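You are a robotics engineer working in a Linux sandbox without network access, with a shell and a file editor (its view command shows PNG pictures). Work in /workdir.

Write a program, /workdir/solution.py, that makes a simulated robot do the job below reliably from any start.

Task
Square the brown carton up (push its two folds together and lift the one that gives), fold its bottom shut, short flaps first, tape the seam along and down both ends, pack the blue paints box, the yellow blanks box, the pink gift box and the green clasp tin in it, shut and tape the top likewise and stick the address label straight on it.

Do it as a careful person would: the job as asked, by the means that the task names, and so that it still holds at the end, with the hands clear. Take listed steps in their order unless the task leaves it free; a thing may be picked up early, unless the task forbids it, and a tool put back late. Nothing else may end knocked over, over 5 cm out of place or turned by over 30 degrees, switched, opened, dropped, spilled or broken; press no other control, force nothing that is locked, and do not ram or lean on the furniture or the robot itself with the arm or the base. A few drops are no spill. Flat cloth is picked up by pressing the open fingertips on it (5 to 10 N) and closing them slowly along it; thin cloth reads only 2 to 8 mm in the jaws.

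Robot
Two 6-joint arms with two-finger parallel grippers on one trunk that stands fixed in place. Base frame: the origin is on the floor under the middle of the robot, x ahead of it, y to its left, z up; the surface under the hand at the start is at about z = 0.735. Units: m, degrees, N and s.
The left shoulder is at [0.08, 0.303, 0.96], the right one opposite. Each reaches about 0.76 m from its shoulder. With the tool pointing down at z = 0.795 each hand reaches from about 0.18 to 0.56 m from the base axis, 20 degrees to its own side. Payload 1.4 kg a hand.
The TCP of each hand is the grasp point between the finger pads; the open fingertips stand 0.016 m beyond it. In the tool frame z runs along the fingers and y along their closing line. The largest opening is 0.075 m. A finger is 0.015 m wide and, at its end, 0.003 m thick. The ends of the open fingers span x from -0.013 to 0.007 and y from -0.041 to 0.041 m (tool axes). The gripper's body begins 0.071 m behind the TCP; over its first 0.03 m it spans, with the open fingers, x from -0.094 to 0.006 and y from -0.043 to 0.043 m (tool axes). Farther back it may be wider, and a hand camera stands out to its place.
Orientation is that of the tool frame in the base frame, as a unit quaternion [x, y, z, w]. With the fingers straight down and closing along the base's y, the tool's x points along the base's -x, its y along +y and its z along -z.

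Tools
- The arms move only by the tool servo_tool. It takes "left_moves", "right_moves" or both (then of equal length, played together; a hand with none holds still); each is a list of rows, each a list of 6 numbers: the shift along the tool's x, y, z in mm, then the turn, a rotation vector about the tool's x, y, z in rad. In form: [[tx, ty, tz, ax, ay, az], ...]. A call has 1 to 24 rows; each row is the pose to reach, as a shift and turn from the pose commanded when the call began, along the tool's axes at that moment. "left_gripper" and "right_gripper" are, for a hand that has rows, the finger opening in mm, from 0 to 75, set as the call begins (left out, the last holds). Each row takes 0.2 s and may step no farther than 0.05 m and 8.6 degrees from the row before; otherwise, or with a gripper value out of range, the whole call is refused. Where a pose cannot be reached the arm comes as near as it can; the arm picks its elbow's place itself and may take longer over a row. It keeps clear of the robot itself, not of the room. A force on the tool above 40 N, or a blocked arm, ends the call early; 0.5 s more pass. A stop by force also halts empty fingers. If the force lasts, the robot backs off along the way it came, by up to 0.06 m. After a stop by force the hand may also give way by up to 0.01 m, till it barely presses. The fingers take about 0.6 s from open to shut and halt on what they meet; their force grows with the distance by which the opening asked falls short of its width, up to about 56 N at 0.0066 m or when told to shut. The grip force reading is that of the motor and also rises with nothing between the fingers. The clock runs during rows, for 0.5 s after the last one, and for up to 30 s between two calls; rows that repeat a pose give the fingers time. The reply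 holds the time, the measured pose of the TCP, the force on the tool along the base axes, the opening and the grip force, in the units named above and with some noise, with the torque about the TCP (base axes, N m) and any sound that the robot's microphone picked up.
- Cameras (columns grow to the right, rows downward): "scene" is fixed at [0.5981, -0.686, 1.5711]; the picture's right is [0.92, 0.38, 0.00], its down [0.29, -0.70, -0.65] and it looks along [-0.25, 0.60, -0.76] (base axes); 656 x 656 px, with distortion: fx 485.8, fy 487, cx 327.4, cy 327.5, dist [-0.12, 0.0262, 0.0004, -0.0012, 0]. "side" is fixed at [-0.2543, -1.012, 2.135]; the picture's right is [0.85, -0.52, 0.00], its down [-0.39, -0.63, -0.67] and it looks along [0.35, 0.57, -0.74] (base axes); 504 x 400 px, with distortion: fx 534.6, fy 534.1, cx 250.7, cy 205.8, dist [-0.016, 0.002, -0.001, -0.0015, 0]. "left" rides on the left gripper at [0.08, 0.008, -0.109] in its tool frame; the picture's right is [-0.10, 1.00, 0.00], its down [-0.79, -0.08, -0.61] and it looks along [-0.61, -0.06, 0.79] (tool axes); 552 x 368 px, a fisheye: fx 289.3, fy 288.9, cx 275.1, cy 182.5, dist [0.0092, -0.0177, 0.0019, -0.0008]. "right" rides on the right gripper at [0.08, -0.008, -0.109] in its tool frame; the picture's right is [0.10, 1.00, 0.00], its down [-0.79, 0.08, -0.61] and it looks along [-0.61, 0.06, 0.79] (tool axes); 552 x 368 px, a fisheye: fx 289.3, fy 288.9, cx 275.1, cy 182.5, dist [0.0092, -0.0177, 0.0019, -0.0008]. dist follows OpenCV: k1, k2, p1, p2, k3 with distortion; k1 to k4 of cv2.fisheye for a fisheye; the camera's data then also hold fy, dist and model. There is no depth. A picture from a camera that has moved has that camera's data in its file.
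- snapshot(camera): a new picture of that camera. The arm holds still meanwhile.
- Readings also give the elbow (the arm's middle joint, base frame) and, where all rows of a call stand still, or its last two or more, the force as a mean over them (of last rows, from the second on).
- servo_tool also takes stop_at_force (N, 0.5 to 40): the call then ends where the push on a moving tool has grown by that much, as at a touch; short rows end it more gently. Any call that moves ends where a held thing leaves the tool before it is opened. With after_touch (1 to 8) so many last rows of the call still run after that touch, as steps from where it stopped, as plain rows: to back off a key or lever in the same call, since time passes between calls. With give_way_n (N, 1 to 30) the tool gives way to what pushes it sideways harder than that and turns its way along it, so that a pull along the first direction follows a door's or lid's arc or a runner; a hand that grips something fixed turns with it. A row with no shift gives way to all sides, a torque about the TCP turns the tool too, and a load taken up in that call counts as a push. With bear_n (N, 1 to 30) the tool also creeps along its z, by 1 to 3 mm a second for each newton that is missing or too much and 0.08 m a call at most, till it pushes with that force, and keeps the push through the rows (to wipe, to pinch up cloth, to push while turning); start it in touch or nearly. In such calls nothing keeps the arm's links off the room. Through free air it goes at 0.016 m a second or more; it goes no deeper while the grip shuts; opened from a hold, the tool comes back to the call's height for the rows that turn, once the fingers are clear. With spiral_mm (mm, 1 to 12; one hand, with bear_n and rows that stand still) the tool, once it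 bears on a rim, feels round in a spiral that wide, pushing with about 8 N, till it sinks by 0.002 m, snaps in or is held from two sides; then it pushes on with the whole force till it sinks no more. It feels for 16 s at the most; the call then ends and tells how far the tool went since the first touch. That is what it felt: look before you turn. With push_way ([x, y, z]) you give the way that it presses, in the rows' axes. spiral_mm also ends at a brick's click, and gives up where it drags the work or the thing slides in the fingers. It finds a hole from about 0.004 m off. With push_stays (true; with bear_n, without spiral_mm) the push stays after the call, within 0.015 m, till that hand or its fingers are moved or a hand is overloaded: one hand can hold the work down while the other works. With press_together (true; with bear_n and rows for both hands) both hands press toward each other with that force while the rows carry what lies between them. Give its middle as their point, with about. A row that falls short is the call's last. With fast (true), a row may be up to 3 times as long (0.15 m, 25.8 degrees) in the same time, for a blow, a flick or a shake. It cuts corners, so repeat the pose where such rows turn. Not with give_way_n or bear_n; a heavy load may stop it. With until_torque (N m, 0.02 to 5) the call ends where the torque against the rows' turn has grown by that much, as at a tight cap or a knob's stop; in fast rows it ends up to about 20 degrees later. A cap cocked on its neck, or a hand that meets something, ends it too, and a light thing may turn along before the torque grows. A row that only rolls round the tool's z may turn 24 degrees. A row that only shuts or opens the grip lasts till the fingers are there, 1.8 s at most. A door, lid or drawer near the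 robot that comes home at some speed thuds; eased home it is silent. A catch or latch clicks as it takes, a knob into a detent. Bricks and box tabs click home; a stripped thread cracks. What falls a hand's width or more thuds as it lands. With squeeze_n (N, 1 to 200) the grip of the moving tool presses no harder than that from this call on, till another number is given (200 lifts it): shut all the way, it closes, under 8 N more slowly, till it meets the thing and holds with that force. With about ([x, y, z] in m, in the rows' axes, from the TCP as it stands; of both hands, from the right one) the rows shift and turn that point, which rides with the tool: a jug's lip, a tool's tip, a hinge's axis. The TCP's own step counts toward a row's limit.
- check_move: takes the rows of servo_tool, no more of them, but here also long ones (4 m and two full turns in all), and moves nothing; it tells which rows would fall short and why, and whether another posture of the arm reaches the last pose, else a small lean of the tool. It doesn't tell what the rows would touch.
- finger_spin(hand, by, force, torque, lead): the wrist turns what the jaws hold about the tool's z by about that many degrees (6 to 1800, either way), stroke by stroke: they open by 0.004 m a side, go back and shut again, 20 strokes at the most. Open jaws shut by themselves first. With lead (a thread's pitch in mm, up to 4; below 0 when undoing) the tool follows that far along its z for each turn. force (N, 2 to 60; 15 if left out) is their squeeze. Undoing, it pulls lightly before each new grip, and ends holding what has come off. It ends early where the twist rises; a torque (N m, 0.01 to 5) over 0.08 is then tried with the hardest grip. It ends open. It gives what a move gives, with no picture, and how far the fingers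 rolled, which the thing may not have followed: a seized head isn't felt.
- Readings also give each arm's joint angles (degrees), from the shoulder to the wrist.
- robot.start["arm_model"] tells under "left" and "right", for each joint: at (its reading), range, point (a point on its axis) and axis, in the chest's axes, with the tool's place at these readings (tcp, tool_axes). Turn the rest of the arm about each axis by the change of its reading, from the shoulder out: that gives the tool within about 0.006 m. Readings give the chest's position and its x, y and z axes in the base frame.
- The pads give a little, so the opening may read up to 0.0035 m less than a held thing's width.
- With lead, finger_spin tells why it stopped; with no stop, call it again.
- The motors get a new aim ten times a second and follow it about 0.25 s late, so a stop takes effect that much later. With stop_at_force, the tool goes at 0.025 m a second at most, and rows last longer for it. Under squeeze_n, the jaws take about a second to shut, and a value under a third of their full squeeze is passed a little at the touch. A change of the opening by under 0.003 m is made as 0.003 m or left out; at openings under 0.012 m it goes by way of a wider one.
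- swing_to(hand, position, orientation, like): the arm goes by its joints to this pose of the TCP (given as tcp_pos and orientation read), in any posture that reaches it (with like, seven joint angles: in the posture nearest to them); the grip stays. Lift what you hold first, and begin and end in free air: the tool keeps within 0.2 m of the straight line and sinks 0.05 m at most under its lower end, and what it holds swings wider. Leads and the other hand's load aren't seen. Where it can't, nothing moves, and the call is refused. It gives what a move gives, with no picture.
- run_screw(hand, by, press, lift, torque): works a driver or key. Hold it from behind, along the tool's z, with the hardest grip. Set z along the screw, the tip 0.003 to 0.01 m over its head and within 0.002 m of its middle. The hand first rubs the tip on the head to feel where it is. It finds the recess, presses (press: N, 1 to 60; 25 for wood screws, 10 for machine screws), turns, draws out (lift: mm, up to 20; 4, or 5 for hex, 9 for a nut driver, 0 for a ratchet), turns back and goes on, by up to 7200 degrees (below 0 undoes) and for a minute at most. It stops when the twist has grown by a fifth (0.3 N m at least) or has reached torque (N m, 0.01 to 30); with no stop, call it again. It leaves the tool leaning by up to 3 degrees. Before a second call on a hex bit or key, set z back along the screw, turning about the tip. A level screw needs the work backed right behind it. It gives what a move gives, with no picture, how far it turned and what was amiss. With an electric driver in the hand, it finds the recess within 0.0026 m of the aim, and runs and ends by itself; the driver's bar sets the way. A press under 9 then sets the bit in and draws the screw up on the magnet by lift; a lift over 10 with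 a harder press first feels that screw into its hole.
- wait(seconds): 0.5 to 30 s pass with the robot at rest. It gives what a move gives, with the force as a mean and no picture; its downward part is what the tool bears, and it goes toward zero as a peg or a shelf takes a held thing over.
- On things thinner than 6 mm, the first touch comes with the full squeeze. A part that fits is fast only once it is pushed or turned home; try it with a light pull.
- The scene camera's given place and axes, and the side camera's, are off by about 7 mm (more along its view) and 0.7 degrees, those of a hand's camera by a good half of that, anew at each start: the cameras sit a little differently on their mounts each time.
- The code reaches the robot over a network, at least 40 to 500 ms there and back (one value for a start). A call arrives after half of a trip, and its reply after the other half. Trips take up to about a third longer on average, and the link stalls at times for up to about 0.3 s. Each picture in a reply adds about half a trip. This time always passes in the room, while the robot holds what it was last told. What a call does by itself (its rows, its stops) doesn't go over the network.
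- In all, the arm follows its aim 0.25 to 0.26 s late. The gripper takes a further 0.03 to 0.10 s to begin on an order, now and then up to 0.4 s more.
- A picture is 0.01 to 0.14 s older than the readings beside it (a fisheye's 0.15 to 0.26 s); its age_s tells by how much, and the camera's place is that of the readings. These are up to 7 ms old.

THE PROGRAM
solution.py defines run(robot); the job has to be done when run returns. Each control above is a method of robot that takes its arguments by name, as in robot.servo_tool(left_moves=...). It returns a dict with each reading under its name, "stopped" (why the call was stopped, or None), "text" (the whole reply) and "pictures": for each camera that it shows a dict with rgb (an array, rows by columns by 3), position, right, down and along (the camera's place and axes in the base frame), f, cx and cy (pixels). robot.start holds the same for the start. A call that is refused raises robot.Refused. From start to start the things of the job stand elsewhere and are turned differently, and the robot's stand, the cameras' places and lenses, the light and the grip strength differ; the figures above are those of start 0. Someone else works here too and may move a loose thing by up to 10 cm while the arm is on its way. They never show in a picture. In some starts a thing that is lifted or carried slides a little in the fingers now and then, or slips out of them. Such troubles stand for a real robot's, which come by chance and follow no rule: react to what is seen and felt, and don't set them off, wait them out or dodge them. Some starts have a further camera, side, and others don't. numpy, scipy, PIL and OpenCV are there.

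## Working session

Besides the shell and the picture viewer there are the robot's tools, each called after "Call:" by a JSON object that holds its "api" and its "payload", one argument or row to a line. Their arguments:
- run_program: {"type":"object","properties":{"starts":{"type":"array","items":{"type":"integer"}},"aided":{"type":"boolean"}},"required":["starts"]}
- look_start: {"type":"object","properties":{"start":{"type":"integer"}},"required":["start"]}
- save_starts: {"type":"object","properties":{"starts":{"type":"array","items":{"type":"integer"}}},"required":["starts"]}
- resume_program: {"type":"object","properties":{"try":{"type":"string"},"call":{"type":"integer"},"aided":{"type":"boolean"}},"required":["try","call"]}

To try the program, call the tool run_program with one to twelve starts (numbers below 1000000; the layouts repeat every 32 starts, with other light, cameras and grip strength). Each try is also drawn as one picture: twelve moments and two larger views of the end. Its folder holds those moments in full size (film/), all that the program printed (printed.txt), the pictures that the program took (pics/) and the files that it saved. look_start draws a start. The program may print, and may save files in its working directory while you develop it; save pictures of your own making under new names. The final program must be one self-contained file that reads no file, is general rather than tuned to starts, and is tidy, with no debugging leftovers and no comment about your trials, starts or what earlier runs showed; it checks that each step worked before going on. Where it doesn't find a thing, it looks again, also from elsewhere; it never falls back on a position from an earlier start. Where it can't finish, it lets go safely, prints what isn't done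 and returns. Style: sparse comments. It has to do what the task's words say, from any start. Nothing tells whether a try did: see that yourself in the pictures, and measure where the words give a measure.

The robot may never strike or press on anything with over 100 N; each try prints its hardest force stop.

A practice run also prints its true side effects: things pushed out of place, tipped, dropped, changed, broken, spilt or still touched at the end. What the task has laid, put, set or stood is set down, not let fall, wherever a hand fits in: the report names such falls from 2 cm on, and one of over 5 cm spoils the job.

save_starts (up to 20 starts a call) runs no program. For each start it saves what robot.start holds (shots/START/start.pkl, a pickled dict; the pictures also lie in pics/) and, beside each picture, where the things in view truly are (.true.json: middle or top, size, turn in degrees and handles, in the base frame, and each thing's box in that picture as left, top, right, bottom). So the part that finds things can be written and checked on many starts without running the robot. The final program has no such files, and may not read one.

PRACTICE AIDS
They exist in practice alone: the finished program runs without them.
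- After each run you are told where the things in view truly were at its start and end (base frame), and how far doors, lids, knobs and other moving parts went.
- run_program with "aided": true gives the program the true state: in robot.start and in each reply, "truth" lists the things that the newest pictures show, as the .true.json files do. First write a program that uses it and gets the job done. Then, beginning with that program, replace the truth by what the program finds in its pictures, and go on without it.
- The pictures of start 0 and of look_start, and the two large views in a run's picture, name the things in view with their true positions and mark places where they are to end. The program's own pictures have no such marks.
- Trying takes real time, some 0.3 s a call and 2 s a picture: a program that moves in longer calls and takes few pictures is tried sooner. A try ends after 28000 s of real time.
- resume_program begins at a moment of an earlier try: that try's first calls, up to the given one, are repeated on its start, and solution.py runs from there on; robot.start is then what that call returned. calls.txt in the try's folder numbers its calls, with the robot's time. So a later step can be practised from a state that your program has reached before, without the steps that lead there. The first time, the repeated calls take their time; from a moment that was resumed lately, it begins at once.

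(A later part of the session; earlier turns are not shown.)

View /workdir/runs/099_start238/film.png

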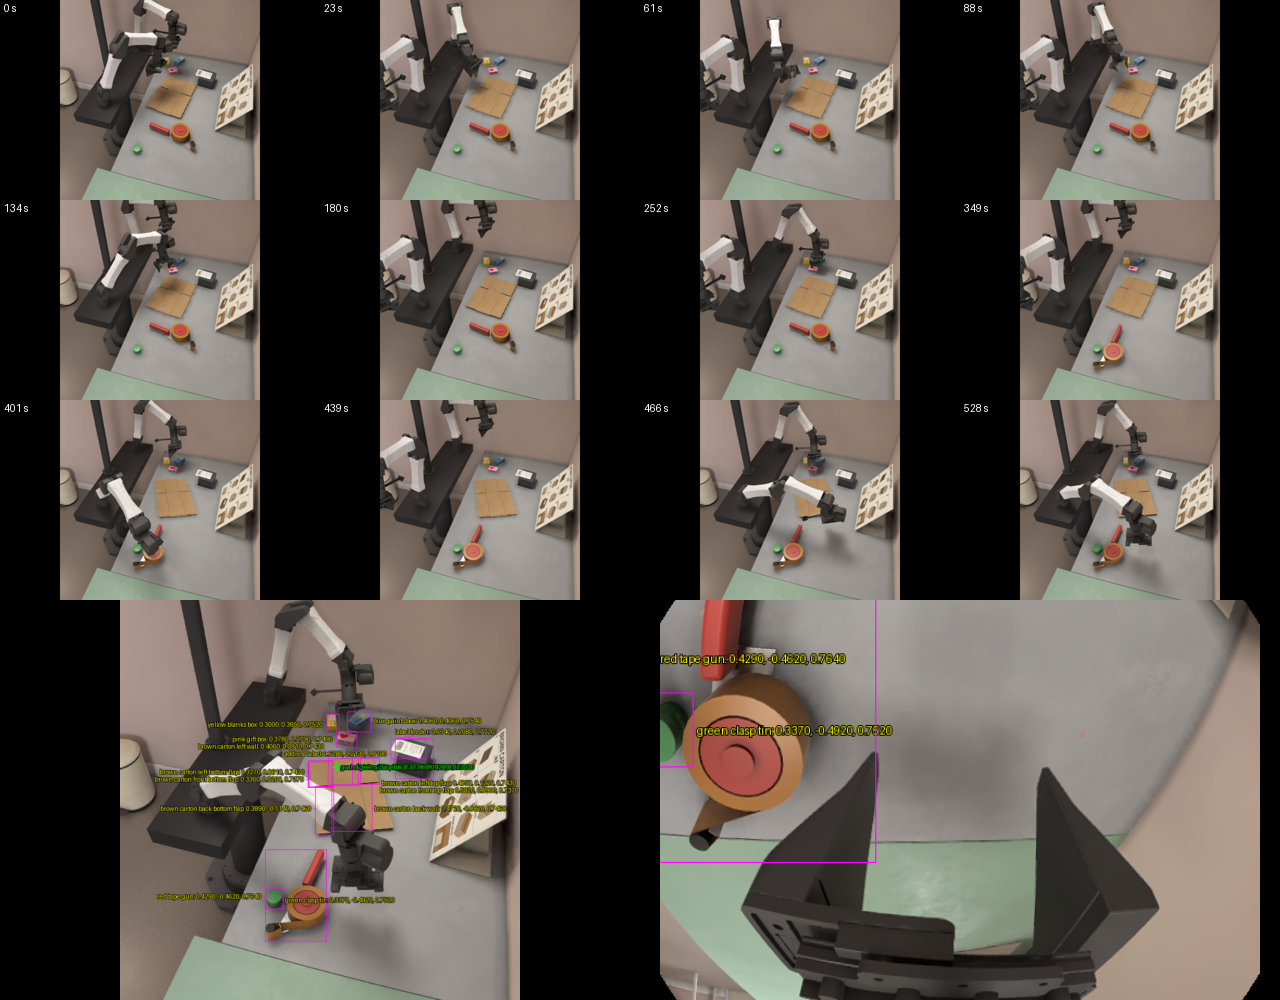

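```bash
cd /workdir && cat dev/setup.py
```

```text
from hands import *

SEAM = 112
UPPER_TIP = vec(-0.003, 0.007, 0.016)


def at_fold(C, gap=0.0):
    """The left hand at the fold of the flat carton that stays."""
    return C @ tip((0, 0.185 + gap, 0.004), rx(-38) @ down(), (-0.003, -0.003, 0.016))


def fold_point(angle):
    return vec(0, -0.035, CARD) + rx(-angle) @ vec(0, -2 * HALF_SHORT, 0)


def under_fold(C, angle, gap=0.0):
    """The right hand at the fold that gives, when that has been raised by an angle."""
    R = rx(np.interp(angle, (60, 140), (38, 15))) @ down(0, np.interp(angle, (20, 90), (0, 15)))
    return C @ tip(fold_point(angle) - (0, gap, 0), R, UPPER_TIP)


def pinch(pitch, aside=15):
    return ry(pitch) @ rz(aside) @ down(0, 90, -90)


def on_top_flap(x):
    """The poses from before to round the uppermost bottom flap of the lying carton."""
    middle = tube(x) @ vec(0, 0, 0, 1) * 2 - planar(x) @ vec(0, HALF_SHORT, CARD / 2, 1)
    top = frame(middle[:3], rz(x[2]))
    return [top @ frame((-0.142, 0, 0.022), pinch(42)), top @ frame((-0.095, 0, 0.002), pinch(25))]


class Setup(Hands):
    """Making room, and raising the flat carton to an open one that stands bottom up."""

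    shear = 8

    def squaring_room(self, x):
        """The spheres that carton and hands take while it is dragged to x and squared there."""
        C, flat = planar(x), self.seen['flat']
        sweep = [box for s in (0.25, 0.5, 0.75, 1) for box in bulk_of('flat', flat + s * np.r_[x[:2] - flat[:2], wrap(x[2] - flat[2])])]
        lean = [(C @ frame((0, 0.195, 0), rx(-45)) @ frame((0, 0, 0.075)), (0.13, 0.02, 0.075))]
        hands = [self.L.balls(at_fold(C, 0.015), 0), self.R.balls(under_fold(C, 2, 0.015), 0.008)]
        return np.vstack([filling(sweep + lean), *hands])

    def parking(self, reserved):
        """A place where the tape gun can be changed from the hold by which it is fetched to that for taping, with the former."""
        R, boxes, options = self.R, self.space.boxes(('flat', 'gun', *GOODS)), []
        goods, test = [self.space[name] for name in GOODS if name in self.space], self.graspable(R, 'gun')
        hold = next((hold for hold in BY_HANDLE if test(planar(self.seen['gun']) @ hold)), BY_HANDLE[-1])
        for x in itertools.product(np.arange(0.28, 0.66, 0.03), np.arange(-0.62, -0.2, 0.03), (-110, -95, -80, -65, 65, 80, 95, 110)):
            room = min(R.room(up(planar(x) @ T, high)) for T in (hold, FOR_TAPING) for high in (0, 0.05))
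            if room > 3 and x[0] > self.near + 0.06 and x[1] > self.right + 0.07:
                gun = filling(bulk_of('gun', x))
                hand = np.vstack([R.balls(planar(x) @ T, 0.045) for T in (hold, FOR_TAPING)])
                gap = min(clearance(bulk_of('gun', x), reserved), clearance(boxes, np.vstack([gun, hand])) - 0.01)
                crowd = sum(clearance(thing, np.vstack([gun, hand])) < 0.015 for thing in goods)
                options.append((min(gap, 0.03) * 600 + min(room, 12) - 6 * crowd + 20 * min(x[1] - self.right, 0.14), gap, vec(*x)))
        return max(options, key=lambda option: option[0], default=(0, -1, None))[1:] + (hold,)

    def plan_table(self):
        """Choose where the carton is squared and worked on, and where the tape gun waits."""
        self.bench = frame((max(0.43, self.near + 0.09), 0, TABLE), rz(SEAM))
        boxes, spots, least = self.space.boxes(('flat', 'gun', *GOODS)), [], max(0.39, self.near + 0.06)
        self.turning = np.array([(*at(self.bench, p), 0.05) for p in grid(*[np.linspace(-0.12, 0.12, 7)] * 2, 0.03).reshape(-1, 3)
                                 if np.hypot(*p[:2]) < 0.13])
        for x in itertools.product(least + vec(0, 0.025, 0.05), np.arange(-0.14, 0.1, 0.03), (-10, 0, 10, 20, 30)):
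            x = vec(*x)
            poses = on_top_flap(np.r_[x, 0]) + [under_fold(planar(x), a) for a in (2, 90, 140)]
            if min(self.L.room(at_fold(planar(x))), *map(self.R.room, poses)) > 3:
                gap = min(clearance(boxes, self.squaring_room(x)), *(clearance(boxes, self.R.balls(T)) + 0.02 for T in poses[:2]))
                spots.append((np.abs((x - (0.42, -0.02, 3)) / (0.05, 0.06, 20)).sum() - 300 * min(gap, 0.025), x))
        plans = []
        for cost, x in sorted(spots, key=lambda spot: spot[0])[:8]:
            room = np.vstack([self.squaring_room(x), self.turning])
            gap, park, hold = self.parking(room)
            plans.append((cost - 200 * min(gap, 0.02), x, park, hold, room))
            if gap > 0.02:
                break
        _, self.squaring, self.park, self.by_handle, room = min(plans, key=lambda plan: plan[0])
        hands = [self.R.balls(planar(self.park) @ T, 0.045) for T in (self.by_handle, FOR_TAPING)]
        self.reserved = np.vstack([room, filling(bulk_of('gun', self.park)), *hands])

    def move_gun(self, x):
        """Bring the tape gun to a place, by way of another if no one hold serves for both."""
        R, self.bound = self.R, x
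        for _ in range(4):
            if R.held:
                self.put(R, self.spot)
            self.find_again('gun')
            if alike(self.seen['gun'], x) and 'gun' in self.home:
                return
            hold, self.spot = self.onward_hold('gun', self.seen['gun']), x
            if hold is None:
                hold, self.spot = self.staging('gun', self.turning)
            if hold is None:
                hold, self.spot = self.by_handle, x
            self.take(R, 'gun', hold)
        raise Failure('the tape gun does not stay where it is put')

    def clear_table(self):
        """Move the goods out of the way of the work, and the tape gun to where it waits."""
        pics = self.overview()
        for name in GOODS:
            self.check_on(name, pics)
        self.plan_table()
        say('plan', self.squaring, self.park)  #dbg
        for turn_no in range(4):
            in_the_way = [name for name in GOODS if clearance(self.space[name], self.reserved) < 0.01]
            moved = [self.attempt(self.restage, name, self.reserved) for name in in_the_way]
            if in_the_way and not any(moved):
                self.attempt(self.slide, in_the_way[turn_no % len(in_the_way)])
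        self.park_gun()

    def park_gun(self):
        self.attempt(self.move_gun, self.park, tries=4, arms=[self.R])

    def check_on(self, name, pics=None):
        """Look for a thing anew if the fixed cameras show that it is no longer where it was."""
        pics = pics or self.overview()
        fit = self.refit(name, pics, self.seen[name], 0.015)
        if fit.shown > 0.6 and fit.support < 0.45:
            self.search(name, pics)

    def see_flat(self):
        self.stand_aside(filling(self.space['flat'])[:, :3], self.arms)
        pics = self.overview()
        if not self.note_down('flat', self.refit('flat', pics, self.seen['flat'], 0.04), 0.7):
            self.search('flat', pics)
        return self.seen['flat']

    def drag_flat(self):
        """Slide the flat carton under two fingertips to where it is squared."""
        for _ in range(5):
            x = self.see_flat()
            by = np.r_[self.squaring[:2] - x[:2], wrap(self.squaring[2] - x[2])]
            if np.abs(by / (0.012, 0.018, 6)).max() < 1:
                return
            by /= np.ceil(abs(by[2]) / 50 + 1e-6)
            line = rz(-x[2] - by[2] / 2)[:, 1]
            line *= min(0.13, 0.095 / (abs(line[0]) + 1e-6))

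            def tips(s, high=0.0):
                return {arm: arm.within(tip(at(planar(x + s * by), arm.side * line + (0.011 + high) * UP),
                                            rx(-15 * arm.side) @ down(0, 10))) for arm in self.arms}

            self.travel(tips(0, 0.05), {self.L: 0, self.R: 0})
            self.move(tips(0), step=0.015)
            self.bear({arm: -4 * UP for arm in self.arms})
            way = [tips(s) for s in np.linspace(0.2, 1, 5)]
            pull = {arm: 1.5 * units((way[-1][arm] - way[-2][arm])[:3, 3]) - 4 * UP for arm in self.arms}
            self.move({arm: [poses[arm] for poses in way] for arm in self.arms}, step=0.015, push=pull)
            self.bear({arm: NONE for arm in self.arms})
            self.move(tips(1, 0.04), step=0.02)
            self.seen['flat'], self.space['flat'] = x + by, bulk_of('flat', x + by)
        raise Failure('the carton does not slide')

    def push_folds(self, C):
        """Push the two folds of the flat carton together until the one that gives rises."""
        L, R = self.arms
        Y = C[:3, 1]
        self.bear({L: -2 * UP, R: -2 * UP})
        self.move({L: at_fold(C), R: under_fold(C, 2)}, rows=10, push={L: -5 * Y - 2 * UP, R: 5 * Y - 2 * UP})
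        start = {arm: arm.touch for arm in self.arms}
        self.tell('touch', L, R)  #dbg
        for force, lift in ((14, 0), (18, 0.012), (22, 0.02), (26, 0.026), (28, 0.035)):
            self.move({L: at_fold(C), R: up(under_fold(C, 2), lift)}, rows=3, push={L: -force * Y - 2 * UP, R: force * Y + 0.5 * UP})
            closed, risen = (R.touch - start[R] - L.touch + start[L]) @ Y, (R.touch - start[R])[2]
            self.tell((force, round(closed, 3), round(risen, 3)), L, R)  #dbg
            if closed > 0.035:
                raise Failure('a fingertip slipped over the fold')
            if risen > 0.022:
                return
        raise Failure('the fold does not rise')

    def raise_fold(self, start):
        """Carry the fold that gives up and over, so far beyond square that it springs back to square."""
        L, R = self.arms
        C = planar(self.seen['flat'])
        Y = C[:3, 1]
        L.contact, R.contact = vec(-0.003, -0.003, 0.016), UPPER_TIP
        self.travel({L: up(at_fold(C, 0.015), 0.035), R: up(under_fold(C, start, 0.015), 0.035)}, {L: 0, R: 0.008})
        self.move({L: at_fold(C, 0.015), R: under_fold(C, start, 0.015)}, step=0.01)
        if start < 10:
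            self.push_folds(C)
        else:
            self.move({L: at_fold(C), R: under_fold(C, start)}, rows=6, push={L: -2 * Y - 2 * UP, R: Y})
        for angle, aim, share in ((25, 0.185, 1), (45, 0.185, 1), (65, 0.185, 1), (85, 0.185, 1), (100, 0.185, 1), (110, 0.12, 1),
                                  (112, 0.09, 1), (125, 0.11, 1), (136, 0.11, 1), (120, 0.1, 0.4), (95, 0.03, 0)):
            if angle < start:
                continue
            bracing = L.push.any() and angle < 112
            way, arc = unit(vec(0, aim, 0) - fold_point(angle)), rx(-angle)[:, 2]
            force = C[:3, :3] @ way * min(14, share * min(0.1 + 0.016 * angle, 0.9) / 0.15 / max(way @ arc, 0.05))
            self.move({L: at_fold(C) if bracing else L.within(shifted(at_fold(C), 0.1 * Y + 0.13 * UP)), R: under_fold(C, angle)},
                      step=0.015, push={R: force, L: bracing * (-(force @ Y) * Y - 2 * UP)})
            if angle > 130:
                self.call('wait', seconds=4)
            self.tell(angle, L, R)  #dbg
        self.move({R: shifted(R.goal, 0.03 * UP - 0.04 * Y)})
        L.contact = R.contact = TIP

    def watch(self, shape, x, spread, shift=0.03, turns=(-10, -5, 0, 5, 10), least=0.6):
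        """The carton's shape as the fixed cameras see it, if need be with the free hands drawn aside."""
        for again in (False, True):
            if again:
                self.stand_aside(shape.corners(x).reshape(-1, 3), [arm for arm in self.arms if not arm.push.any() and not arm.held])
            pics = self.overview()
            fit = Fit(pics, shape, seek(pics, shape, x, shift, turns), spread, (9, 6, 4, 3, 2.5))
            self.robot.judge_carton(pics, shape, fit)  #dbg
            if fit.support > least and fit.shown > (0.3 if again else 0.55):
                return fit.x
        raise Failure('the carton is not as it should be')

    def see_tube(self):
        """Where the lying carton is and how far it has been raised."""
        self.space['flat'] = [(planar(self.seen['flat']) @ frame((0, 0.07, 0.077)), (0.13, 0.17, 0.08))]
        self.stand_aside(filling(self.space['flat'])[:, :3], self.arms)
        pics, shape = self.overview(), carton_shape(tube, OPEN)
        starts = [seek(pics, shape, np.r_[self.seen['flat'], shear, OPEN], 0.05, (-10, 0, 10)) for shear in (10, -5, -20, -40, -60, -85)]
        fit = max((Fit(pics, shape, x, (0.03, 0.03, 10, 10, 0, 0, 0, 0), (9, 6, 4, 3, 2.5)) for x in starts), key=lambda f: f.count * f.support)
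        self.robot.judge_carton(pics, shape, fit)  #dbg
        if fit.support < 0.6:
            raise Failure('the carton is not as it should be')
        self.seen['flat'], self.space['flat'] = fit.x[:3], carton_bulk(tube(fit.x), OPEN, OPEN)
        return fit.x

    def stand_up(self, x):
        """Pinch the lying carton by a bottom flap and stand it bottom up at the bench."""
        R, (before, around) = self.R, on_top_flap(x)
        self.travel({R: up(before, 0.06)}, {R: 0.065})
        self.move({R: before}, step=0.015)
        self.move({R: around}, step=0.015)
        self.move({R: up(around, 0.02)}, rows=5, jaws={R: 0}, squeeze_n=200)
        self.tell('pinch', R)  #dbg
        if not 0.0012 < R.width < 0.006:
            self.move({R: [around, before, up(before, 0.06)]}, step=0.015, jaws={R: 0.065})
            raise Failure('the flap is not pinched')
        C, D = frame(around[:3, 3], rz(x[2])), self.bench @ frame((0, HALF_SHORT, 0), rz(90))
        way = [C @ frame((0.01, 0, 0.115), pinch(35)), frame((D[0, 3], -0.02, 1.03), rz(-25) @ pinch(65)),
               frame((D[0, 3], -0.07, 1.02), rz(-80) @ pinch(90)), D @ frame((0, 0, 0.26), pinch(100))]
        self.move({R: way}, step=0.025)
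        self.move({R: D @ frame((0, 0, 0.222), pinch(95))}, step=0.01)
        self.grip(R, 0.04, rows=3)
        del self.space['flat']
        self.place_carton(up(self.bench, 0.127), OPEN, OPEN)
        self.move({R: R.within(D @ frame((0.003, 0, 0.28), pinch(105)), 0)})

    def square_up(self):
        """Raise the carton from wherever it has got to, until it stays square, and stand it up."""
        for _ in range(4):
            if 'flat' not in self.space:
                return
            x = self.see_tube()
            if x[3] > -7:
                return self.stand_up(x)
            if x[3] < -80:
                self.drag_flat()
            self.raise_fold(2 if x[3] < -80 else 90 + x[3])
        raise Failure('the carton does not stay square')

    def place_carton(self, B, upper, lower):
        self.box, self.upper, self.lower = B, upper, lower
        self.space['carton'] = carton_bulk(B, upper, lower)

    def see_carton(self, upper=None, loose=0, **options):
        """The frame of the standing carton, given roughly how its upper flaps stand."""
        high, upper = self.box[2, 3], self.upper if upper is None else upper
        x = np.r_[self.box[:2, 3], heading(self.box[:3, 0]), self.shear, upper]
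        x = self.watch(carton_shape(lambda x: planar(x, high), self.lower), x,
                       (0.03, 0.03, 10, 1.5 + abs(self.shear) / 2, *[loose] * 4), **options)
        self.shear = x[3]
        self.place_carton(planar(x, high), x[4:], self.lower)
        return self.box

    def checkpoint(self, tag):  #dbg
        type(self.robot).__name__ == 'Dry' or keep(self, tag)  #dbg

    def tell(self, what, *arms):  #dbg
        say(self.robot.n, what, *['%s lag %s P %s' % (a.name[0], (a.lag * 1000).round(0), a.pressing.round(0)) for a in arms], self.robot.peek())  #dbg
```

```bash
cd /workdir && cat dev/rig.py
```

```text
from kin import *
import contextlib
import re
from scipy.spatial.distance import cdist
from harness import say  #dbg

TABLE = 0.735
DRAG, DRAG_PER_LOAD = vec(0.4, 0.34, 0.05, 0.8, 0.85, 0.8), vec(0.05, 0.15, 0.22, 0.33, 0.4, 0.3)
SAG, SAG_PER_LOAD = vec(0, 0.06, 0.1, -0.06, 0.09, 0), vec(0, -0.03, -0.06, 0.05, -0.46, 0)
STIFF = np.radians(vec(80, 80, 80, 10, 10, 10))
MOST_GIVE = 0.092
ERROR_MEAN = np.r_[np.zeros(6), 0.25, 0.15, 0.1, 0.5, 0.5, 1.0, np.zeros(2), np.zeros(5), np.zeros(6)]
ERROR_SPREAD = np.r_[1.0, 1.5, 1.5, 3, 2, 4, 0.15, 0.12, 0.1, 0.35, 0.3, 0.6, 0.8, 0.5, 7, 6, 3, 0.5, 1.0, 4, 4, 4, 0.35, 0.35, 0.35]
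MM_DEG = np.r_[[1e-3] * 3, [np.pi / 180] * 3]
FREE_LOW = np.maximum(LOW + 6, (-100, -50, 35, -90, -90, -120))
TIP, UP, NONE = vec(-0.003, 0, 0.016), vec(0, 0, 1), vec(0, 0, 0)


def tip(p, R, point=TIP):
    """The tool pose that has this point of the hand at p."""
    return frame(vec(*p) - R @ vec(*point), R)


def up(T, height):
    return shifted(T, height * UP)


class Failure(Exception):
    pass


def hand_balls(width):
    """The hand as spheres (x, y, z, radius) in the tool frame."""
    balls = [(x, y * (width / 2 + 0.0015 + 0.0125 * t), 0.014 - 0.087 * t, 0.002 + 0.0125 * t)
             for t in (0, 0.15, 0.33, 0.55, 0.8) for y in (-1, 1)
             for x in np.linspace(0.005 - 0.012 * t, -0.011 - 0.068 * t, 2 + int(3 * t))]
    balls += [(x, y, -0.088, 0.019) for x in (-0.077, -0.044, -0.011) for y in (-0.033, 0, 0.033)]
    balls += [(-0.044, 0, z, 0.038) for z in (-0.13, -0.165, -0.2)]
    return np.array(balls + [(0.085, 0, -0.115, 0.022), (0.045, 0, -0.125, 0.015), (0.015, 0, -0.13, 0.015)])


def placed(T, balls):
    return np.c_[at(T, balls[:, :3]), balls[:, 3]]


def arm_gap(a, b):
    """The gap between two arms' spheres, less what the robot keeps free by itself."""
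    return (cdist(a[:, :3], b[:, :3]) - a[:, 3:] - b[:, 3]).min() - 0.02


def box_gaps(points, frames, halves):
    d = np.abs((points - frames[:, None, :3, 3]) @ frames[:, :3, :3]) - halves[:, None]
    return (np.linalg.norm(np.maximum(d, 0), axis=2) + np.minimum(d.max(2), 0)).min(0)


def stacked(boxes):
    return [np.array(part) for part in zip(*boxes)]


def clearance(boxes, balls):
    return (box_gaps(balls[:, :3], *stacked(boxes)) - balls[:, 3]).min()


def filling(boxes):
    """Spheres that fill these boxes."""
    balls = []
    for T, half in boxes:
        r = np.clip(min(half), 0.016, 0.03)
        spans = [np.linspace(-h, h, 1 + int(np.ceil(h / 0.8 / r))) for h in np.maximum(np.subtract(half, 0.75 * r), 0)]
        points = at(T, np.stack(np.meshgrid(*spans), -1).reshape(-1, 3))
        balls.append(np.c_[points, np.full(len(points), r)])
    return np.vstack(balls)


class Space(dict):
    """What the arms keep clear of: for each name, boxes as (frame, half sizes)."""

    def boxes(self, without=()):
        trunk = [(frame((0, 0, 0.75)), (0.12, 0.42, 0.21)), (frame((0, 0, 1.2)), (0.05, 0.06, 0.4))]
        trunk += [(frame((0.06, y, z)), half) for y in (-0.3, 0.3) for z, half in ((0.815, (0.1, 0.11, 0.04)), (1, (0.05, 0.05, 0.05)))]
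        return trunk + [box for name, group in self.items() if name not in without for box in group]

    def ruler(self, without=(), table=TABLE):
        frames, halves = stacked(self.boxes(without))
        return lambda balls: (np.minimum(box_gaps(balls[:, :3], frames, halves), balls[:, 2] - table) - balls[:, 3]).min()


class Arm:
    """An arm's commanded pose and a model of where its hand truly is.

    error holds joint offsets, backlash, wrist droop, the base's misplacement and the camera's.
    """

    held, hold, span, weight, heavy, cargo, astray = None, None, 0.0, 0.0, NONE, np.zeros((0, 4)), False

    def __init__(self, name, side, reading):
        self.name, self.side = name, side
        self.error = ERROR_MEAN.copy()
        self.contact = TIP
        self.note(reading)
        self.rebase()

    def rebase(self, astray=False):
        self.way, self.push, self.astray = np.zeros(6), NONE, astray
        self.sent, self.asked, self.aim = self.read, self.motor, self.link(self.motor, self.way)

    def note(self, r):
        self.read = frame(r[self.name + '_tcp_pos'], Rot.from_quat(r[self.name + '_orientation']).as_matrix())
        self.motor = joints_of(self.side, r[self.name + '_joint angles'])
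        self.width, self.joints = r[self.name + '_grip_width'], r[self.name + '_joint angles']
        self.force = vec(*r[self.name + '_ft_force'])  #dbg

    def droop(self, q, e):
        _, P, A = forward(self.side, q)
        heavy = at(forward(self.side, q)[0], (-0.044, 0, -0.11))
        load = np.cross(heavy - P[3:5], (0, 0, -1))
        return np.r_[0, 0, 0, e[12:14] * np.tanh((load * A[3:5]).sum(1) / 0.02), 0]

    def stand(self, e):
        B = frame((0.06, 0.3 * self.side, 0.96))
        return B @ twist(np.r_[e[14:19], 0] * MM_DEG) @ inv(B)

    def link(self, motor, way, e=None):
        e = self.error if e is None else e
        return motor + e[:6] - e[6:12] * way + self.droop(motor, e)

    def hand(self, motor, way, e=None):
        e = self.error if e is None else e
        return self.stand(e) @ forward(self.side, self.link(motor, way, e))[0]

    @property
    def pose(self):
        return self.hand(self.motor, self.way)

    @property
    def goal(self):
        return self.stand(self.error) @ forward(self.side, self.aim)[0]

    @property
    def touch(self):
        return at(self.pose, self.contact)

    @property
    def lag(self):
        return self.touch - at(self.goal, self.contact)

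    def angles(self, T):
        """The link angles for a pose; where the wrist's range ends, the upper joints keep the point of contact in place."""
        T = inv(self.stand(self.error)) @ T
        q, low, high = inverse(self.side, T)[0], LOW + 1.5 + self.error[:6], HIGH - 1.5 + self.error[:6]
        for _ in range(3 * np.any((q < low) | (q > high))):
            q = np.clip(q, low, high)
            J, miss = self.lever(q)[:, :3], at(T, self.contact) - at(forward(self.side, q)[0], self.contact)
            q[:3] += np.degrees(np.linalg.solve(J.T @ J + 1e-3 * np.eye(3), J.T @ miss))
        return np.clip(q, low, high)

    def room(self, T):
        q, room = inverse(self.side, inv(self.stand(self.error)) @ T)
        q = q - self.error[:6]
        return min(room + 3, (q - LOW).min() - 1.5, (HIGH - q).min() - 1.5, inverse(self.side, forward(self.side, q)[0])[1] + 3)

    def within(self, T, margin=3):
        """The pose, leaned about the fingertips as little as it takes to be in reach."""
        end = at(T, TIP)
        across = rz(heading(end - (0.06, 0.3 * self.side, 0))) @ vec(0, -1, 0)
        for lean in [0] + [k * s for k in range(3, 64, 3) for s in (1, -1)]:
            S = tip(end, turn(across, lean) @ T[:3, :3])
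            if self.room(S) >= margin:
                return S
        return T

    def shape(self, width=None):
        """A function that gives the arm from its elbow on, with what it carries, as spheres for given link angles."""
        hand, stand = np.vstack([hand_balls(self.width if width is None else width), self.cargo]), self.stand(self.error)
        share = np.linspace(0, 1, 6)[:, None]

        def balls(q):
            T, P, A = forward(self.side, q)
            bend = P[2] - 0.06 * (rz(q[0]) @ ry(q[1] + q[2]))[:, 0]
            links = np.vstack([P[2], bend + (P[3] - bend) * share, (P[3] + P[4]) / 2, P[4] + 0.065 * A[4]])
            return placed(stand, np.vstack([placed(T, hand), np.c_[links, np.full(9, 0.036)]]))
        return balls

    def balls(self, T=None, width=None):
        return self.shape(width)(self.aim if T is None else self.angles(T))

    def lever(self, q, point=None):
        return jacobian(self.side, q, at(forward(self.side, q)[0], self.contact if point is None else point))[:3]

    def burden(self, q):
        """By how many degrees friction holds each joint back, and by how many its load does."""
        T, P, A = forward(self.side, q)
        middles = [(P[1] + P[2]) / 2, (P[2] + P[3]) / 2, (P[3] + P[4]) / 2, at(T, (-0.044, 0, -0.1))]
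        own = sum(np.cross(p - P, (0, 0, -w)) * (np.arange(6) <= last)[:, None]
                  for p, w, last in zip(middles, (12.8, 9.8, 3.9, 7.8), (1, 2, 3, 5)))
        own = (own * A).sum(1)
        carried = -self.lever(q, self.heavy)[2] * self.weight
        total = own + carried - self.push @ self.lever(q)
        return DRAG + DRAG_PER_LOAD * np.abs(total), SAG + SAG_PER_LOAD * own - carried / STIFF

    @property
    def pressing(self):
        """The force that the hand puts on what it touches, reckoned from how far the joints are held back."""
        drag, sag = self.burden(self.motor)
        torque = (self.asked - self.motor - sag - drag * self.way) * STIFF
        weight = 1 / (drag * STIFF + 0.15)
        return np.linalg.lstsq(self.lever(self.motor).T * weight[:, None], torque * weight, rcond=None)[0]

    def order(self, q, push=None, extra=0):
        """The pose to command so that the links come to q against friction and backlash, and push with that force."""
        self.push = self.push if push is None else push
        self.way = np.clip(self.way + (q - self.aim) / 0.25, -1, 1)
        self.aim = q
        e = self.error
        drag, sag = self.burden(q)
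        motor = q - e[:6] - self.droop(q - e[:6], e) + (e[6:12] + drag) * self.way + sag + extra
        give = self.lever(q).T @ self.push / STIFF
        motor += give * min(1, MOST_GIVE / (np.linalg.norm(self.lever(q, NONE) @ np.radians(give)) + 1e-9))
        self.asked = np.clip(motor, LOW - 1, HIGH + 1)
        return forward(self.side, self.asked)[0]

    def eased(self):
        """Rows to end with, in which friction holds a heavy load up, if the hand would else trail so far as to count as blocked."""
        drag, sag = self.burden(self.asked)
        poses = [forward(self.side, self.asked - drag * self.way - part)[0] for part in (-drag * self.way, np.clip(sag, -0.6 * drag, 0.6 * drag), sag)]
        return [poses[0], poses[0], poses[1]] if self.weight > 2 and apart(poses[0], poses[2])[1] > 6.5 else []


def strides(knots, pace, n=None):
    """Joint angles at even steps along these knots, with a rest at each so that no corner is cut."""
    lengths = np.array([np.max(np.abs(b - a) / vec(0.7, 0.7, 0.8, 1, 1, 1.1)) for a, b in zip(knots, knots[1:])]) + 1e-6
    counts = np.ceil(lengths / pace).astype(int)
    while counts.sum() + len(counts) - 1 < (n or 0):
        counts[np.argmax(lengths / counts)] += 1
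    return [a + (b - a) * k / m for a, b, m in zip(knots, knots[1:], counts) for k in range(m + 1)][1:]


class Rig:
    def __init__(self, robot):
        self.robot, self.space, self.heard = robot, Space(), ''
        self.L, self.R = Arm('left', 1, robot.start), Arm('right', -1, robot.start)
        self.arms = (self.L, self.R)

    def call(self, name, **args):
        r = getattr(self.robot, name)(**args)
        if 'left_tcp_pos' in r:
            for arm in self.arms:
                arm.note(r)
        return r

    def other(self, arm):
        return self.R if arm is self.L else self.L

    def send(self, orders, jaws=None, **options):
        """Play commanded poses, given for each arm in lists of equal length; jaws gives openings."""
        ends = {arm: arm.eased() for arm in orders}
        self.play({arm: poses + (ends[arm] or poses[-1:] * max(map(len, ends.values()))) for arm, poses in orders.items()}, jaws, **options)

    def play(self, orders, jaws=None, patience=4, **options):
        rows = {arm: [arm.sent] for arm in orders}
        for poses in zip(*orders.values()):
            ends = [(rows[arm][-1], T) for arm, T in zip(orders, poses)]
            n = 1 + int(max(np.max(np.divide(apart(*pair), (0.047, 8.2))) for pair in ends))
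            for arm, pair in zip(orders, ends):
                rows[arm] += [blend(*pair, (k + 1) / n) for k in range(n)]
        total = len(rows[arm]) - 1
        done = int(np.ceil(total / np.ceil(total / 24)))
        args = {arm.name + '_gripper': min(75.0, 1000.0 * width) for arm, width in (jaws or {}).items() if arm in rows}
        for arm in rows:
            steps = inv(arm.sent) @ np.array(rows[arm][1:done + 1])
            args[arm.name + '_moves'] = np.c_[steps[:, :3, 3] * 1000, rotvec(steps[:, :3, :3])].tolist()
        r = self.call('servo_tool', **args, **options)
        self.heard += ' '.join(re.findall('heard: (.*)', r['text']))
        # A hand that merely trails under its load counts as blocked when the call ends.
        trailing = any(arm.weight > 2 and f'row {done} ({arm.name} hand): the arm was blocked;' in (r['stopped'] or '')
                       and apart(rows[arm][done], arm.read)[1] < 15 for arm in rows)
        if r['stopped'] and not trailing:
            say('STOP', r['stopped'])  #dbg
            for arm in self.arms:
                arm.rebase(astray=True)
            raise Failure(r['stopped'].split(';')[0].split(': ')[-1])
        short = re.search(r'(\w+) hand out of reach\D*(\d+).*?short by ([\d.]+) m and ([\d.]+) deg', r['text'])
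        done, miss = (int(short[2]), vec(short[3], short[4])) if short else (done, 0)
        for arm, (*_, before, last) in ((arm, rows[arm][:done + 1]) for arm in rows):
            arm.sent = last
            if short and short[1] == arm.name:
                arm.sent, arm.astray = blend(last, before, min(1, np.mean(miss / np.add(apart(last, before), 1e-6)))), True
        for arm in self.arms if trailing else ():
            arm.sent, arm.astray = arm.read, True
        if np.any(miss > vec(0.03, 15)) or not patience:
            for arm in rows:
                arm.aim = arm.link(arm.motor, arm.way)
            raise Failure(f'the {short[1]} arm is in the way of the robot')
        if done < total:
            self.play({arm: rows[arm][done + 1:] for arm in rows}, patience=patience - bool(short), **options)

    def move(self, paths, step=0.03, swing=6.0, push=None, rows=1, **options):
        """Take the hands through true poses along straight lines, in step with each other."""
        paths = {arm: np.reshape(path, (-1, 4, 4)) for arm, path in paths.items()}
        dense = {arm: [arm.goal] for arm in paths}
        for i in range(max(map(len, paths.values()))):
            ends = {arm: (dense[arm][-1], path[min(i, len(path) - 1)]) for arm, path in paths.items()}
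            n = max(rows, 1 + int(max(np.max(np.divide(apart(*ends[arm]), (step, swing))) for arm in paths) - 1e-6))
            for arm in paths:
                dense[arm] += [blend(*ends[arm], (k + 1) / n) for k in range(n)]
        for arm in paths:
            if min(arm.room(T) for T in dense[arm][1:]) < -10:
                raise Failure(f'the {arm.name} hand cannot reach there')
        orders = {}
        for arm in paths:
            forces = np.linspace(arm.push, (push or {}).get(arm, arm.push), len(dense[arm]))
            orders[arm] = [arm.order(arm.angles(T), F) for T, F in zip(dense[arm][1:], forces[1:])]
        self.send(orders, **options)

    def route(self, arm, end, balls, other):
        """Link angles from where the arm is to end that keep clear of things and of the other arm's spheres."""
        ruler, chance = self.space.ruler(), np.random.default_rng(0)
        ends = [balls(arm.aim), balls(end)]
        gaps = [min(ruler(b), arm_gap(b, other)) for b in ends]

        def clear(q):
            b = balls(q)
            away = [np.linalg.norm(b[0, :3] - e[0, :3]) for e in ends]
            need = min(0.028, *(g + 0.15 * d - 0.002 for g, d in zip(gaps, away)))
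            return ruler(b) > need and arm_gap(b, other) > need

        def free(a, b):
            return clear(b) and all(map(clear, chance.permutation(strides([a, b], 2.5))))

        def nearest(tree, q):
            return min(tree, key=lambda branch: np.abs(branch[-1] - q).sum())

        trees, knots = ([[arm.aim]], [[end]]), [arm.aim, end] if free(arm.aim, end) else None
        for k in range(2500):
            if knots:
                break
            spread = min(15 + k / 10, 45) * vec(0.7, 0.8, 1, 1, 0.8, 0.8)
            q = arm.aim + (end - arm.aim) * chance.uniform(-0.1, 1.1) + spread * (chance.normal(size=6) - (0, 0.6, 0.4, 0, 0, 0))
            q = np.clip(q, FREE_LOW, HIGH - 6)
            branch = nearest(trees[k % 2], q)
            q = branch[-1] + (q - branch[-1]) * min(1, chance.uniform(5, 30) / np.abs(q - branch[-1]).max())
            if free(branch[-1], q):
                trees[k % 2].append(branch + [q])
                across = nearest(trees[1 - k % 2], q)
                if free(q, across[-1]):
                    knots = (branch + [q] + across[::-1])[::1 - 2 * (k % 2)]
        for _ in range(40 if knots and len(knots) > 2 else 0):
            i, j = np.sort(chance.choice(len(knots) - 1, 2, replace=False))
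            a, b = (knots[n] + (knots[n + 1] - knots[n]) * np.clip(chance.uniform(-0.5, 1.5), 0, 1) for n in (i, j))
            if free(a, b):
                knots = knots[:i + 1] + [a, b] + knots[j + 1:]
                knots = [q for q, last in zip(knots, [None] + knots) if last is None or np.abs(q - last).max() > 1e-6]
            if len(knots) == 2:
                break
        return knots

    def align(self, arm):
        """After a stop, make the pose that the robot holds as commanded known again."""
        arm.astray = False
        with contextlib.suppress(self.robot.Refused):
            self.call('swing_to', hand=arm.name, position=arm.sent[:3, 3].tolist(), like=list(arm.joints),
                      orientation=Rot.from_matrix(arm.sent[:3, :3]).as_quat().tolist())

    def travel(self, goals, jaws=None, pace=7.0):
        """Take the hands to true poses by their joints, round what is in the way."""
        for arm in goals:
            arm.push = NONE
            if arm.astray:
                self.align(arm)
        ends = {arm: arm.angles(goals[arm]) if arm in goals else arm.aim for arm in self.arms}
        shapes = {arm: arm.shape(max(arm.width, (jaws or {}).get(arm, 0))) for arm in self.arms}
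        if min(arm.room(T) for arm, T in goals.items()) < -10:
            raise Failure('a place is out of reach')
        for first, second in sorted((self.arms, self.arms[::-1]), key=lambda pair: -arm_gap(shapes[pair[0]](ends[pair[0]]), pair[1].balls())):
            knots = {arm: self.route(arm, ends[arm], shapes[arm], shapes[other](q))
                     for arm, other, q in ((first, second, second.aim), (second, first, ends[first])) if arm in goals}
            if all(knots.values()):
                break
        else:
            raise Failure('there is no free way for the hands')
        n = max(len(strides(k, pace)) for k in knots.values())
        ways = {arm: strides(k, pace, n) for arm, k in knots.items()}
        if len(ways) == 1 or all(arm_gap(*map(lambda arm, q: shapes[arm](q), ways, qs)) > 0.028 for qs in zip(*ways.values())):
            self.send({arm: [arm.order(q) for q in way] for arm, way in ways.items()}, jaws)
        else:
            for arm, k in knots.items():
                self.send({arm: [arm.order(q) for q in strides(k, pace)]}, jaws)

    def settle(self, *arms, tolerance=0.003):
        """Let free hands come to rest, and nudge them once if they stand off their goals."""
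        self.send({arm: [arm.sent] for arm in arms})
        orders = {}
        for arm in arms:
            if apart(arm.pose, arm.goal)[0] > tolerance:
                miss = np.clip(arm.aim - arm.link(arm.motor, arm.way), -1.5, 1.5)
                miss *= np.abs(miss) > vec(0.2, 0.2, 0.25, 0.4, 0.5, 1)
                extra = np.where(miss * arm.way > 0, miss, 0)
                arm.way = np.where(miss == 0, arm.way, np.sign(miss))
                orders[arm] = [arm.order(arm.aim, extra=extra)] * 2
        if orders:
            self.send(orders)

    def grip(self, arm, width, squeeze=200, rows=2):
        self.send({arm: [arm.sent] * rows}, {arm: width}, squeeze_n=squeeze)
        return arm.width

    def bear(self, push, rows=2):
        """Change the forces with which the hands push where they are."""
        self.move({arm: arm.goal for arm in push}, push=push, rows=rows)
```

```bash
cd /workdir && grep -E "^\[?(19[2-9]|20[0-7]|21[5-8])\b" runs/099_start238/trace.txt | cut -c1-330 | head -30; head -3 runs/099_start238/trace.txt | cut -c1-300; ls runs/099_start238 runs/099_start238/snaps | head -40
```

```text
192 193 see_flat/stand_aside/travel r 26 ok q [-110.  -12.  101.   78.    0.   -0.] dq [-0.2 -0.2 -0.  -0.1  0.1 -0.2] push [0. 0. 0.] P [ 0.2 -0.2 -0.7] F [-1.7 -3.   2.5] lag 9 w 0.0
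192 193 see_flat/stand_aside/travel l 26 ok q [  0. -12. 101.  78.   0.   0.] dq [-0.3 -0.2 -0.1 -0.4  0.4 -0.3] push [0. 0. 0.] P [-0.2  0.2 -0.9] F [-0.2 -2.1 -2.3] lag 9 w 0.0
201 201 attempt/withdraw/move l 3 ok q [ -1.  29. 129.   8. -35. -26.] dq [-0.1  0.   0.   0.3  0.   0. ] push [0. 0. 0.] P [0.2 0.3 0.2] F [-1.3 -0.3  0.3] lag 2 w 0.03
202 202 attempt/withdraw/move l 5 ok q [  4.  18. 126.  25. -36. -21.] dq [-0.1  0.3 -0.1 -0.8  0.1  0. ] push [0. 0. 0.] P [-0.8  0.6  0.8] F [-0.3 -1.5 -2.6] lag 12 w 0.03
207 207 attempt/withdraw/move l 3 ok q [  3.   8. 118.  43. -23. -14.] dq [ 0. -0.  0. -0.  0.  0.] push [0. 0. 0.] P [-0.  0.  0.] F [0.1 0.3 0.6] lag 2 w 0.042
1 2 get_bearings/stand_aside/travel r 33 ok q [-110.  -12.  101.   78.    0.    0.] dq [ 0.   0.   0.1 -0.  -0.3  0.3] push [0. 0. 0.] P [ 0.1 -0.   0.4] F [-1.  -2.9  1.7] lag 8 w 0.0749
1 2 get_bearings/stand_aside/travel l 33 ok q [  0. -12. 101.  78.   0.   0.] dq [-0.2  0.4 -0.3  0.2 -0.3  0.1] push [0. 0. 0.] P [0.  0.4 0.5] F [ 2.6 -0.9  1.9] lag 8 w 0.0749
8 8 attempt/get_bearings/travel l 9 ok q [-32.  29.  88.  53. -10. -10.] dq [-0.1  0.2  0.7  0.7  0.   0.5] push [0. 0. 0.] P [ 0.6 -0.   1.9] F [-3.6  2.  -1.7] lag 16 w 0.0749
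runs/099_start238:
calls.txt
ck
film
film.png
fits
log.txt
pics
printed.txt
snaps
solution.py
trace.txt

runs/099_start238/snaps:
0003_scene.pkl
0003_scene.png
0004_side.pkl
0004_side.png
0005_scene.pkl
0005_scene.png
0006_scene.pkl
0006_scene.png
0007_side.pkl
0007_side.png
0010_left.pkl
0010_left.png
0013_left.pkl
0013_left.png
0017_left.pkl
0017_left.png
0021_left.pkl
0021_left.png
0025_left.pkl
0025_left.png
0028_left.pkl
0028_left.png
0031_left.pkl
0031_left.png
0035_left.pkl
0035_left.png
```

```bash
cd /workdir && grep -E "^ *(19[2-9]|20[0-7]|21[5-8])\b" runs/099_start238/calls.txt | cut -c1-260 | head -24; ls runs/099_start238/film runs/099_start238/snaps | grep -E "^0(19|20|21)|png$" | grep -v pkl | tail -32 | tr '\n' ' '; cat dev/kin.py; cat dev/harness.py
```

```text
192 371.8 s servo_tool
193 375.4 s servo_tool
194 375.9 s snapshot
195 376.7 s snapshot
196 377.6 s snapshot
197 378.5 s snapshot
198 379.9 s snapshot
199 380.8 s snapshot
200 387.4 s servo_tool
201 389.5 s servo_tool
202 391.5 s servo_tool
203 393.7 s servo_tool
204 394.9 s swing_to
205 396.4 s swing_to
206 401.0 s servo_tool
207 402.6 s servo_tool
215 415.6 s snapshot
216 416.4 s snapshot
217 423.0 s servo_tool
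218 425.0 s servo_tool
0070_right.png 0073_scene.png 0074_scene.png 0075_side.png 0076_scene.png 0077_side.png 0081_left.png 0098_left.png 0101_left.png 0118_left.png 0121_left.png 0138_left.png 0141_left.png 0159_left.png 0163_right.png 0181_right.png 0183_scene.png 0184_side.png 0194_scene.png 0195_side.png 0196_scene.png 0197_side.png 0198_scene.png 0199_side.png 0213_scene.png 0214_side.png 0215_scene.png 0216_side.png 0225_scene.png 0226_side.png 0227_scene.png 0228_side.png from geo import *

UPPER, FORE, CRANK, NECK = 0.264, 0.2522, 13.76, 0.074
WRIST = vec(-0.044, 0, -0.1664)
LOW, HIGH = vec(-140, -86, 4, -86, -86, -116), vec(140, 116, 173, 86, 86, 116)


def forward(side, q):
    """Tool pose and the six joint axes (point, direction) for the angles heading, shoulder, elbow, pitch, yaw, roll."""
    base = vec(0.06, 0.3 * side, 0.96)
    H = rz(q[0])
    n = H[:, 1]
    shoulder = base + 0.02 * H[:, 0]
    elbow = shoulder + UPPER * (H @ ry(q[1]))[:, 2]
    knuckle = elbow + FORE * (H @ ry(q[1] + q[2] - CRANK))[:, 2]
    N = H @ ry(q[1] + q[2] + q[3])
    wrist = knuckle + NECK * N[:, 2]
    R = N @ rx(-q[4]) @ rz(q[5])
    points = np.array([base, shoulder, elbow, knuckle, wrist, wrist])
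    axes = np.array([(0, 0, 1), n, n, n, -N[:, 0], R[:, 2]])
    return frame(wrist - R @ WRIST, R), points, axes


def inverse(side, T):
    """Joint angles for a tool pose and how many degrees they stay off their ends (negative: out of reach)."""
    w = at(T, WRIST) - vec(0.06, 0.3 * side, 0.96)
    h = heading(w)
    H = rz(h)
    R, w = H.T @ T[:3, :3], H.T @ w
    pitch = np.degrees(np.arctan2(R[0, 2], R[2, 2])) % 360
    pitch -= 360 * (pitch > 300)
    yaw = np.degrees(np.arcsin(np.clip(R[1, 2], -1, 1)))
    roll = np.degrees(np.arctan2(R[1, 0], R[1, 1]))
    a, b = w[0] - 0.02 - NECK * np.sin(np.radians(pitch)), w[2] - NECK * np.cos(np.radians(pitch))
    c = (a * a + b * b - UPPER ** 2 - FORE ** 2) / (2 * UPPER * FORE)
    bend = np.arccos(np.clip(c, -1, 0.985))
    shoulder = np.degrees(np.arctan2(a, b) - np.arctan2(FORE * np.sin(bend), UPPER + FORE * np.cos(bend)))
    elbow = np.degrees(bend) + CRANK
    q = vec(h, shoulder, elbow, pitch - shoulder - elbow, yaw, roll)
    room = min((q - LOW).min(), (HIGH - q).min(), (0.96 - c) * 150)
    return q, room


def joints_of(side, read):
    return vec(-side * read[0], read[1], read[3], read[4], side * (read[5] - 90), -side * read[6])


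def jacobian(side, q, point=None):
    T, P, A = forward(side, q)
    return np.hstack([np.cross(A, (T[:3, 3] if point is None else point) - P), A]).T
import pickle, os, sys, time, traceback
import numpy as np
np.set_printoptions(precision=3,suppress=True,linewidth=200)
_log=None
def say(*a):
    global _log
    if _log is None: _log=open('log.txt','w')
    print(*a,file=_log,flush=True)
class Spy:
    """Counts calls, logs replies and keeps the newest truth."""
    def __init__(s,robot,n=0):
        s._r=robot; s.peeking=0; s.start=robot.start; s.Refused=robot.Refused; s.n=n; s.truth={}; s.log=[]; s._take(robot.start)
    def _take(s,r):
        for t in r.get('truth') or []: s.truth[t['name']]=dict(t,n=s.n)
    def __getattr__(s,name):
        if name.startswith('__'): raise AttributeError(name)
        f=getattr(s._r,name)
        def g(**k):
            r=f(**k); s.n+=1; s._take(r); s.last=r
            extra=[l for l in r['text'].split('\n') if not l.startswith(('clock','left_','right_','chest','left joints','right joints','stops so far','stopped in row'))]
            if name!='snapshot' and (extra or r.get('stopped')): say('  [%d]'%s.n,name,r.get('stopped'),extra,*(['of',len(k.get('left_moves') or k.get('right_moves') or [])] if r.get('stopped') else []))
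            return r
        return g
    def saw(s,c,pic):
        import cv2
        os.makedirs('snaps',exist_ok=True); p=s.last['pictures'][c]
        pickle.dump(({k:v for k,v in p.items() if k!='rgb'},pic.T,pic.blind.astype(np.float32),pic.cast,s.last.get('truth')),open(f'snaps/{s.n:04d}_{c}.pkl','wb')); cv2.imwrite(f'snaps/{s.n:04d}_{c}.png',p['rgb'][:,:,::-1])
    def judge(s,name,fit):
        import vt
        x=vt.true_x(s.truth,name); d=None if x is None else np.r_[(fit.x-x)[:2]*1000,vt.wrap((fit.x-x)[2],vt.SIGNS[name][3] or 1e-9)].round(1)
        say(s.n,'saw',name,fit.x,'%.2f/%d'%(fit.support,fit.count),'err',d)
    def peek(s):
        if not getattr(s,'peeking',0): return ''
        s.snapshot(camera='scene'); return s.carton()
    def gun(s,arm,B):
        if not getattr(s,'peeking',0): return ''
        import seal as M
        s.snapshot(camera='scene'); t=s.truth.get('red tape gun')
        if not t or t['n']!=s.n or not t.get('handles'): return s.carton()
        G=arm.pose@M.inv(arm.hold); c=M.vec(*t['centre']); d=M.unit(M.vec(*t['handles'][0])-c); m=G[:3,:3]@M.unit(M.vec(-.093,-.018,0))
        T=M.frame(c,M.Rot.from_rotvec(np.cross(m,d)).as_matrix()@G[:3,:3]); a=s.truth.get('brown carton')
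        Bt=B
        if a and a['n']==s.n:
            c=min((M.vec(*a['centre'])+M.rz(a['yaw'])@M.vec(0,k,0) for k in (.075,-.075)),key=lambda c:np.linalg.norm(c-B[:3,3])); h=M.heading(B[:3,0])
            Bt=M.frame(c,M.rz(h+M.wrap(a['yaw']-h,180)))
        X=(M.inv(Bt)@T)[:3,0]
        return 'TRUE %s tilt %.0f'%(((M.at(M.inv(Bt)@T,(.142,-.05,0))-(0,0,.053))*1000).round(0),np.degrees(np.arctan2(-X[2],-X[0])))
    def judge_carton(s,pics,shape,fit):
        import vt,cv2
        os.makedirs('fits',exist_ok=True)
        cv2.imwrite(f'fits/{s.n:04d}.jpg',np.hstack([vt.crop(vt.show(pic,shape,fit.x),pic,shape.corners(fit.x).reshape(-1,3).mean(0),130) for pic in pics]))
        each=[vt.Fit([pic],shape,fit.x,[1e-6]+[0]*(len(fit.x)-1),(2.5,)) for pic in pics]
        say(s.n,'carton',fit.x[:2],fit.x[2:].round(0),*['%.2f/%d/%.1f'%(f.support,f.count,f.shown) for f in each],'|',s.carton())
    def __getstate__(s): return {}
    def __setstate__(s,d): pass
    def carton(s):
        o=[]
        for k,t in s.truth.items():
            if 'carton' in k and t['n']>=s.n-2:
                k=k.replace('brown carton','').strip()
                if 'now' in t: abs(t['now'])>2.5 and o.append(''.join(w[0] for w in k.split())+('k' if k.startswith('back') else '')+'=%g'%t['now'])
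                elif not k: o.append('C%s y%g t%g'%(t['centre'],t['yaw'],t['tilt']))
                else: pass
        return ' '.join(sorted(o))
def keep(g,tag=''):
    os.makedirs('ck',exist_ok=True); pickle.dump(g,open(f'ck/{g.robot.n}.pkl','wb')); say(f'== checkpoint {g.robot.n} {tag}')
def again(robot,run,n):
    g=pickle.load(open(f'/workdir/runs/{run}/ck/{n}.pkl','rb')); g.robot=Spy(robot,n)
    import rig
    if not hasattr(g,'home'): g.home={'gun':g.gun_home}; g.spot=g.park
    for a in g.arms:
        a.span=a.span or a.width
        if not hasattr(a,'asked'): a.asked=rig.inverse(a.side,a.sent)[0]
    if not hasattr(g,'fixed'): g.fixed,g.askew,g.watching={'scene':g.scene},{'scene':g.askew},['scene']
    if type(robot).__name__=='Dry': robot.adopt(g,run,n)
    return g
def guarded(f):
    def run(robot):
        t=time.time(); trace()
        try: f(robot)
        except Exception: say(traceback.format_exc()); print('EXC',traceback.format_exc()[-600 if type(robot).__name__=='Dry' else -90:])
        say('real time',round(time.time()-t))
    return run

def trace():
    import rig
    plain=rig.Rig.send; f=open('trace.txt','w')
    def send(g,orders,jaws=None,**k):
        n=g.robot.n; aims={a:a.aim.copy() for a in orders}; plain(g,orders,jaws,**k); ok=1
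        who=[x.name for x in traceback.extract_stack()[-6:-1] if x.name not in('run','<module>','<genexpr>','<lambda>')]
        for a in orders: print(n+1,g.robot.n,'/'.join(who[-3:]),a.name[0],len(orders[a]),'ok' if ok else 'STOP','q',aims[a].round(0),'dq',(a.link(a.motor,a.way)-aims[a]).round(1),'push',a.push.round(1),'P',a.pressing.round(1),'F',a.force,'lag',round(1000*rig.apart(a.sent,a.read)[0]),'w',a.width,file=f,flush=True)
        return ok
    rig.Rig.send=send
```

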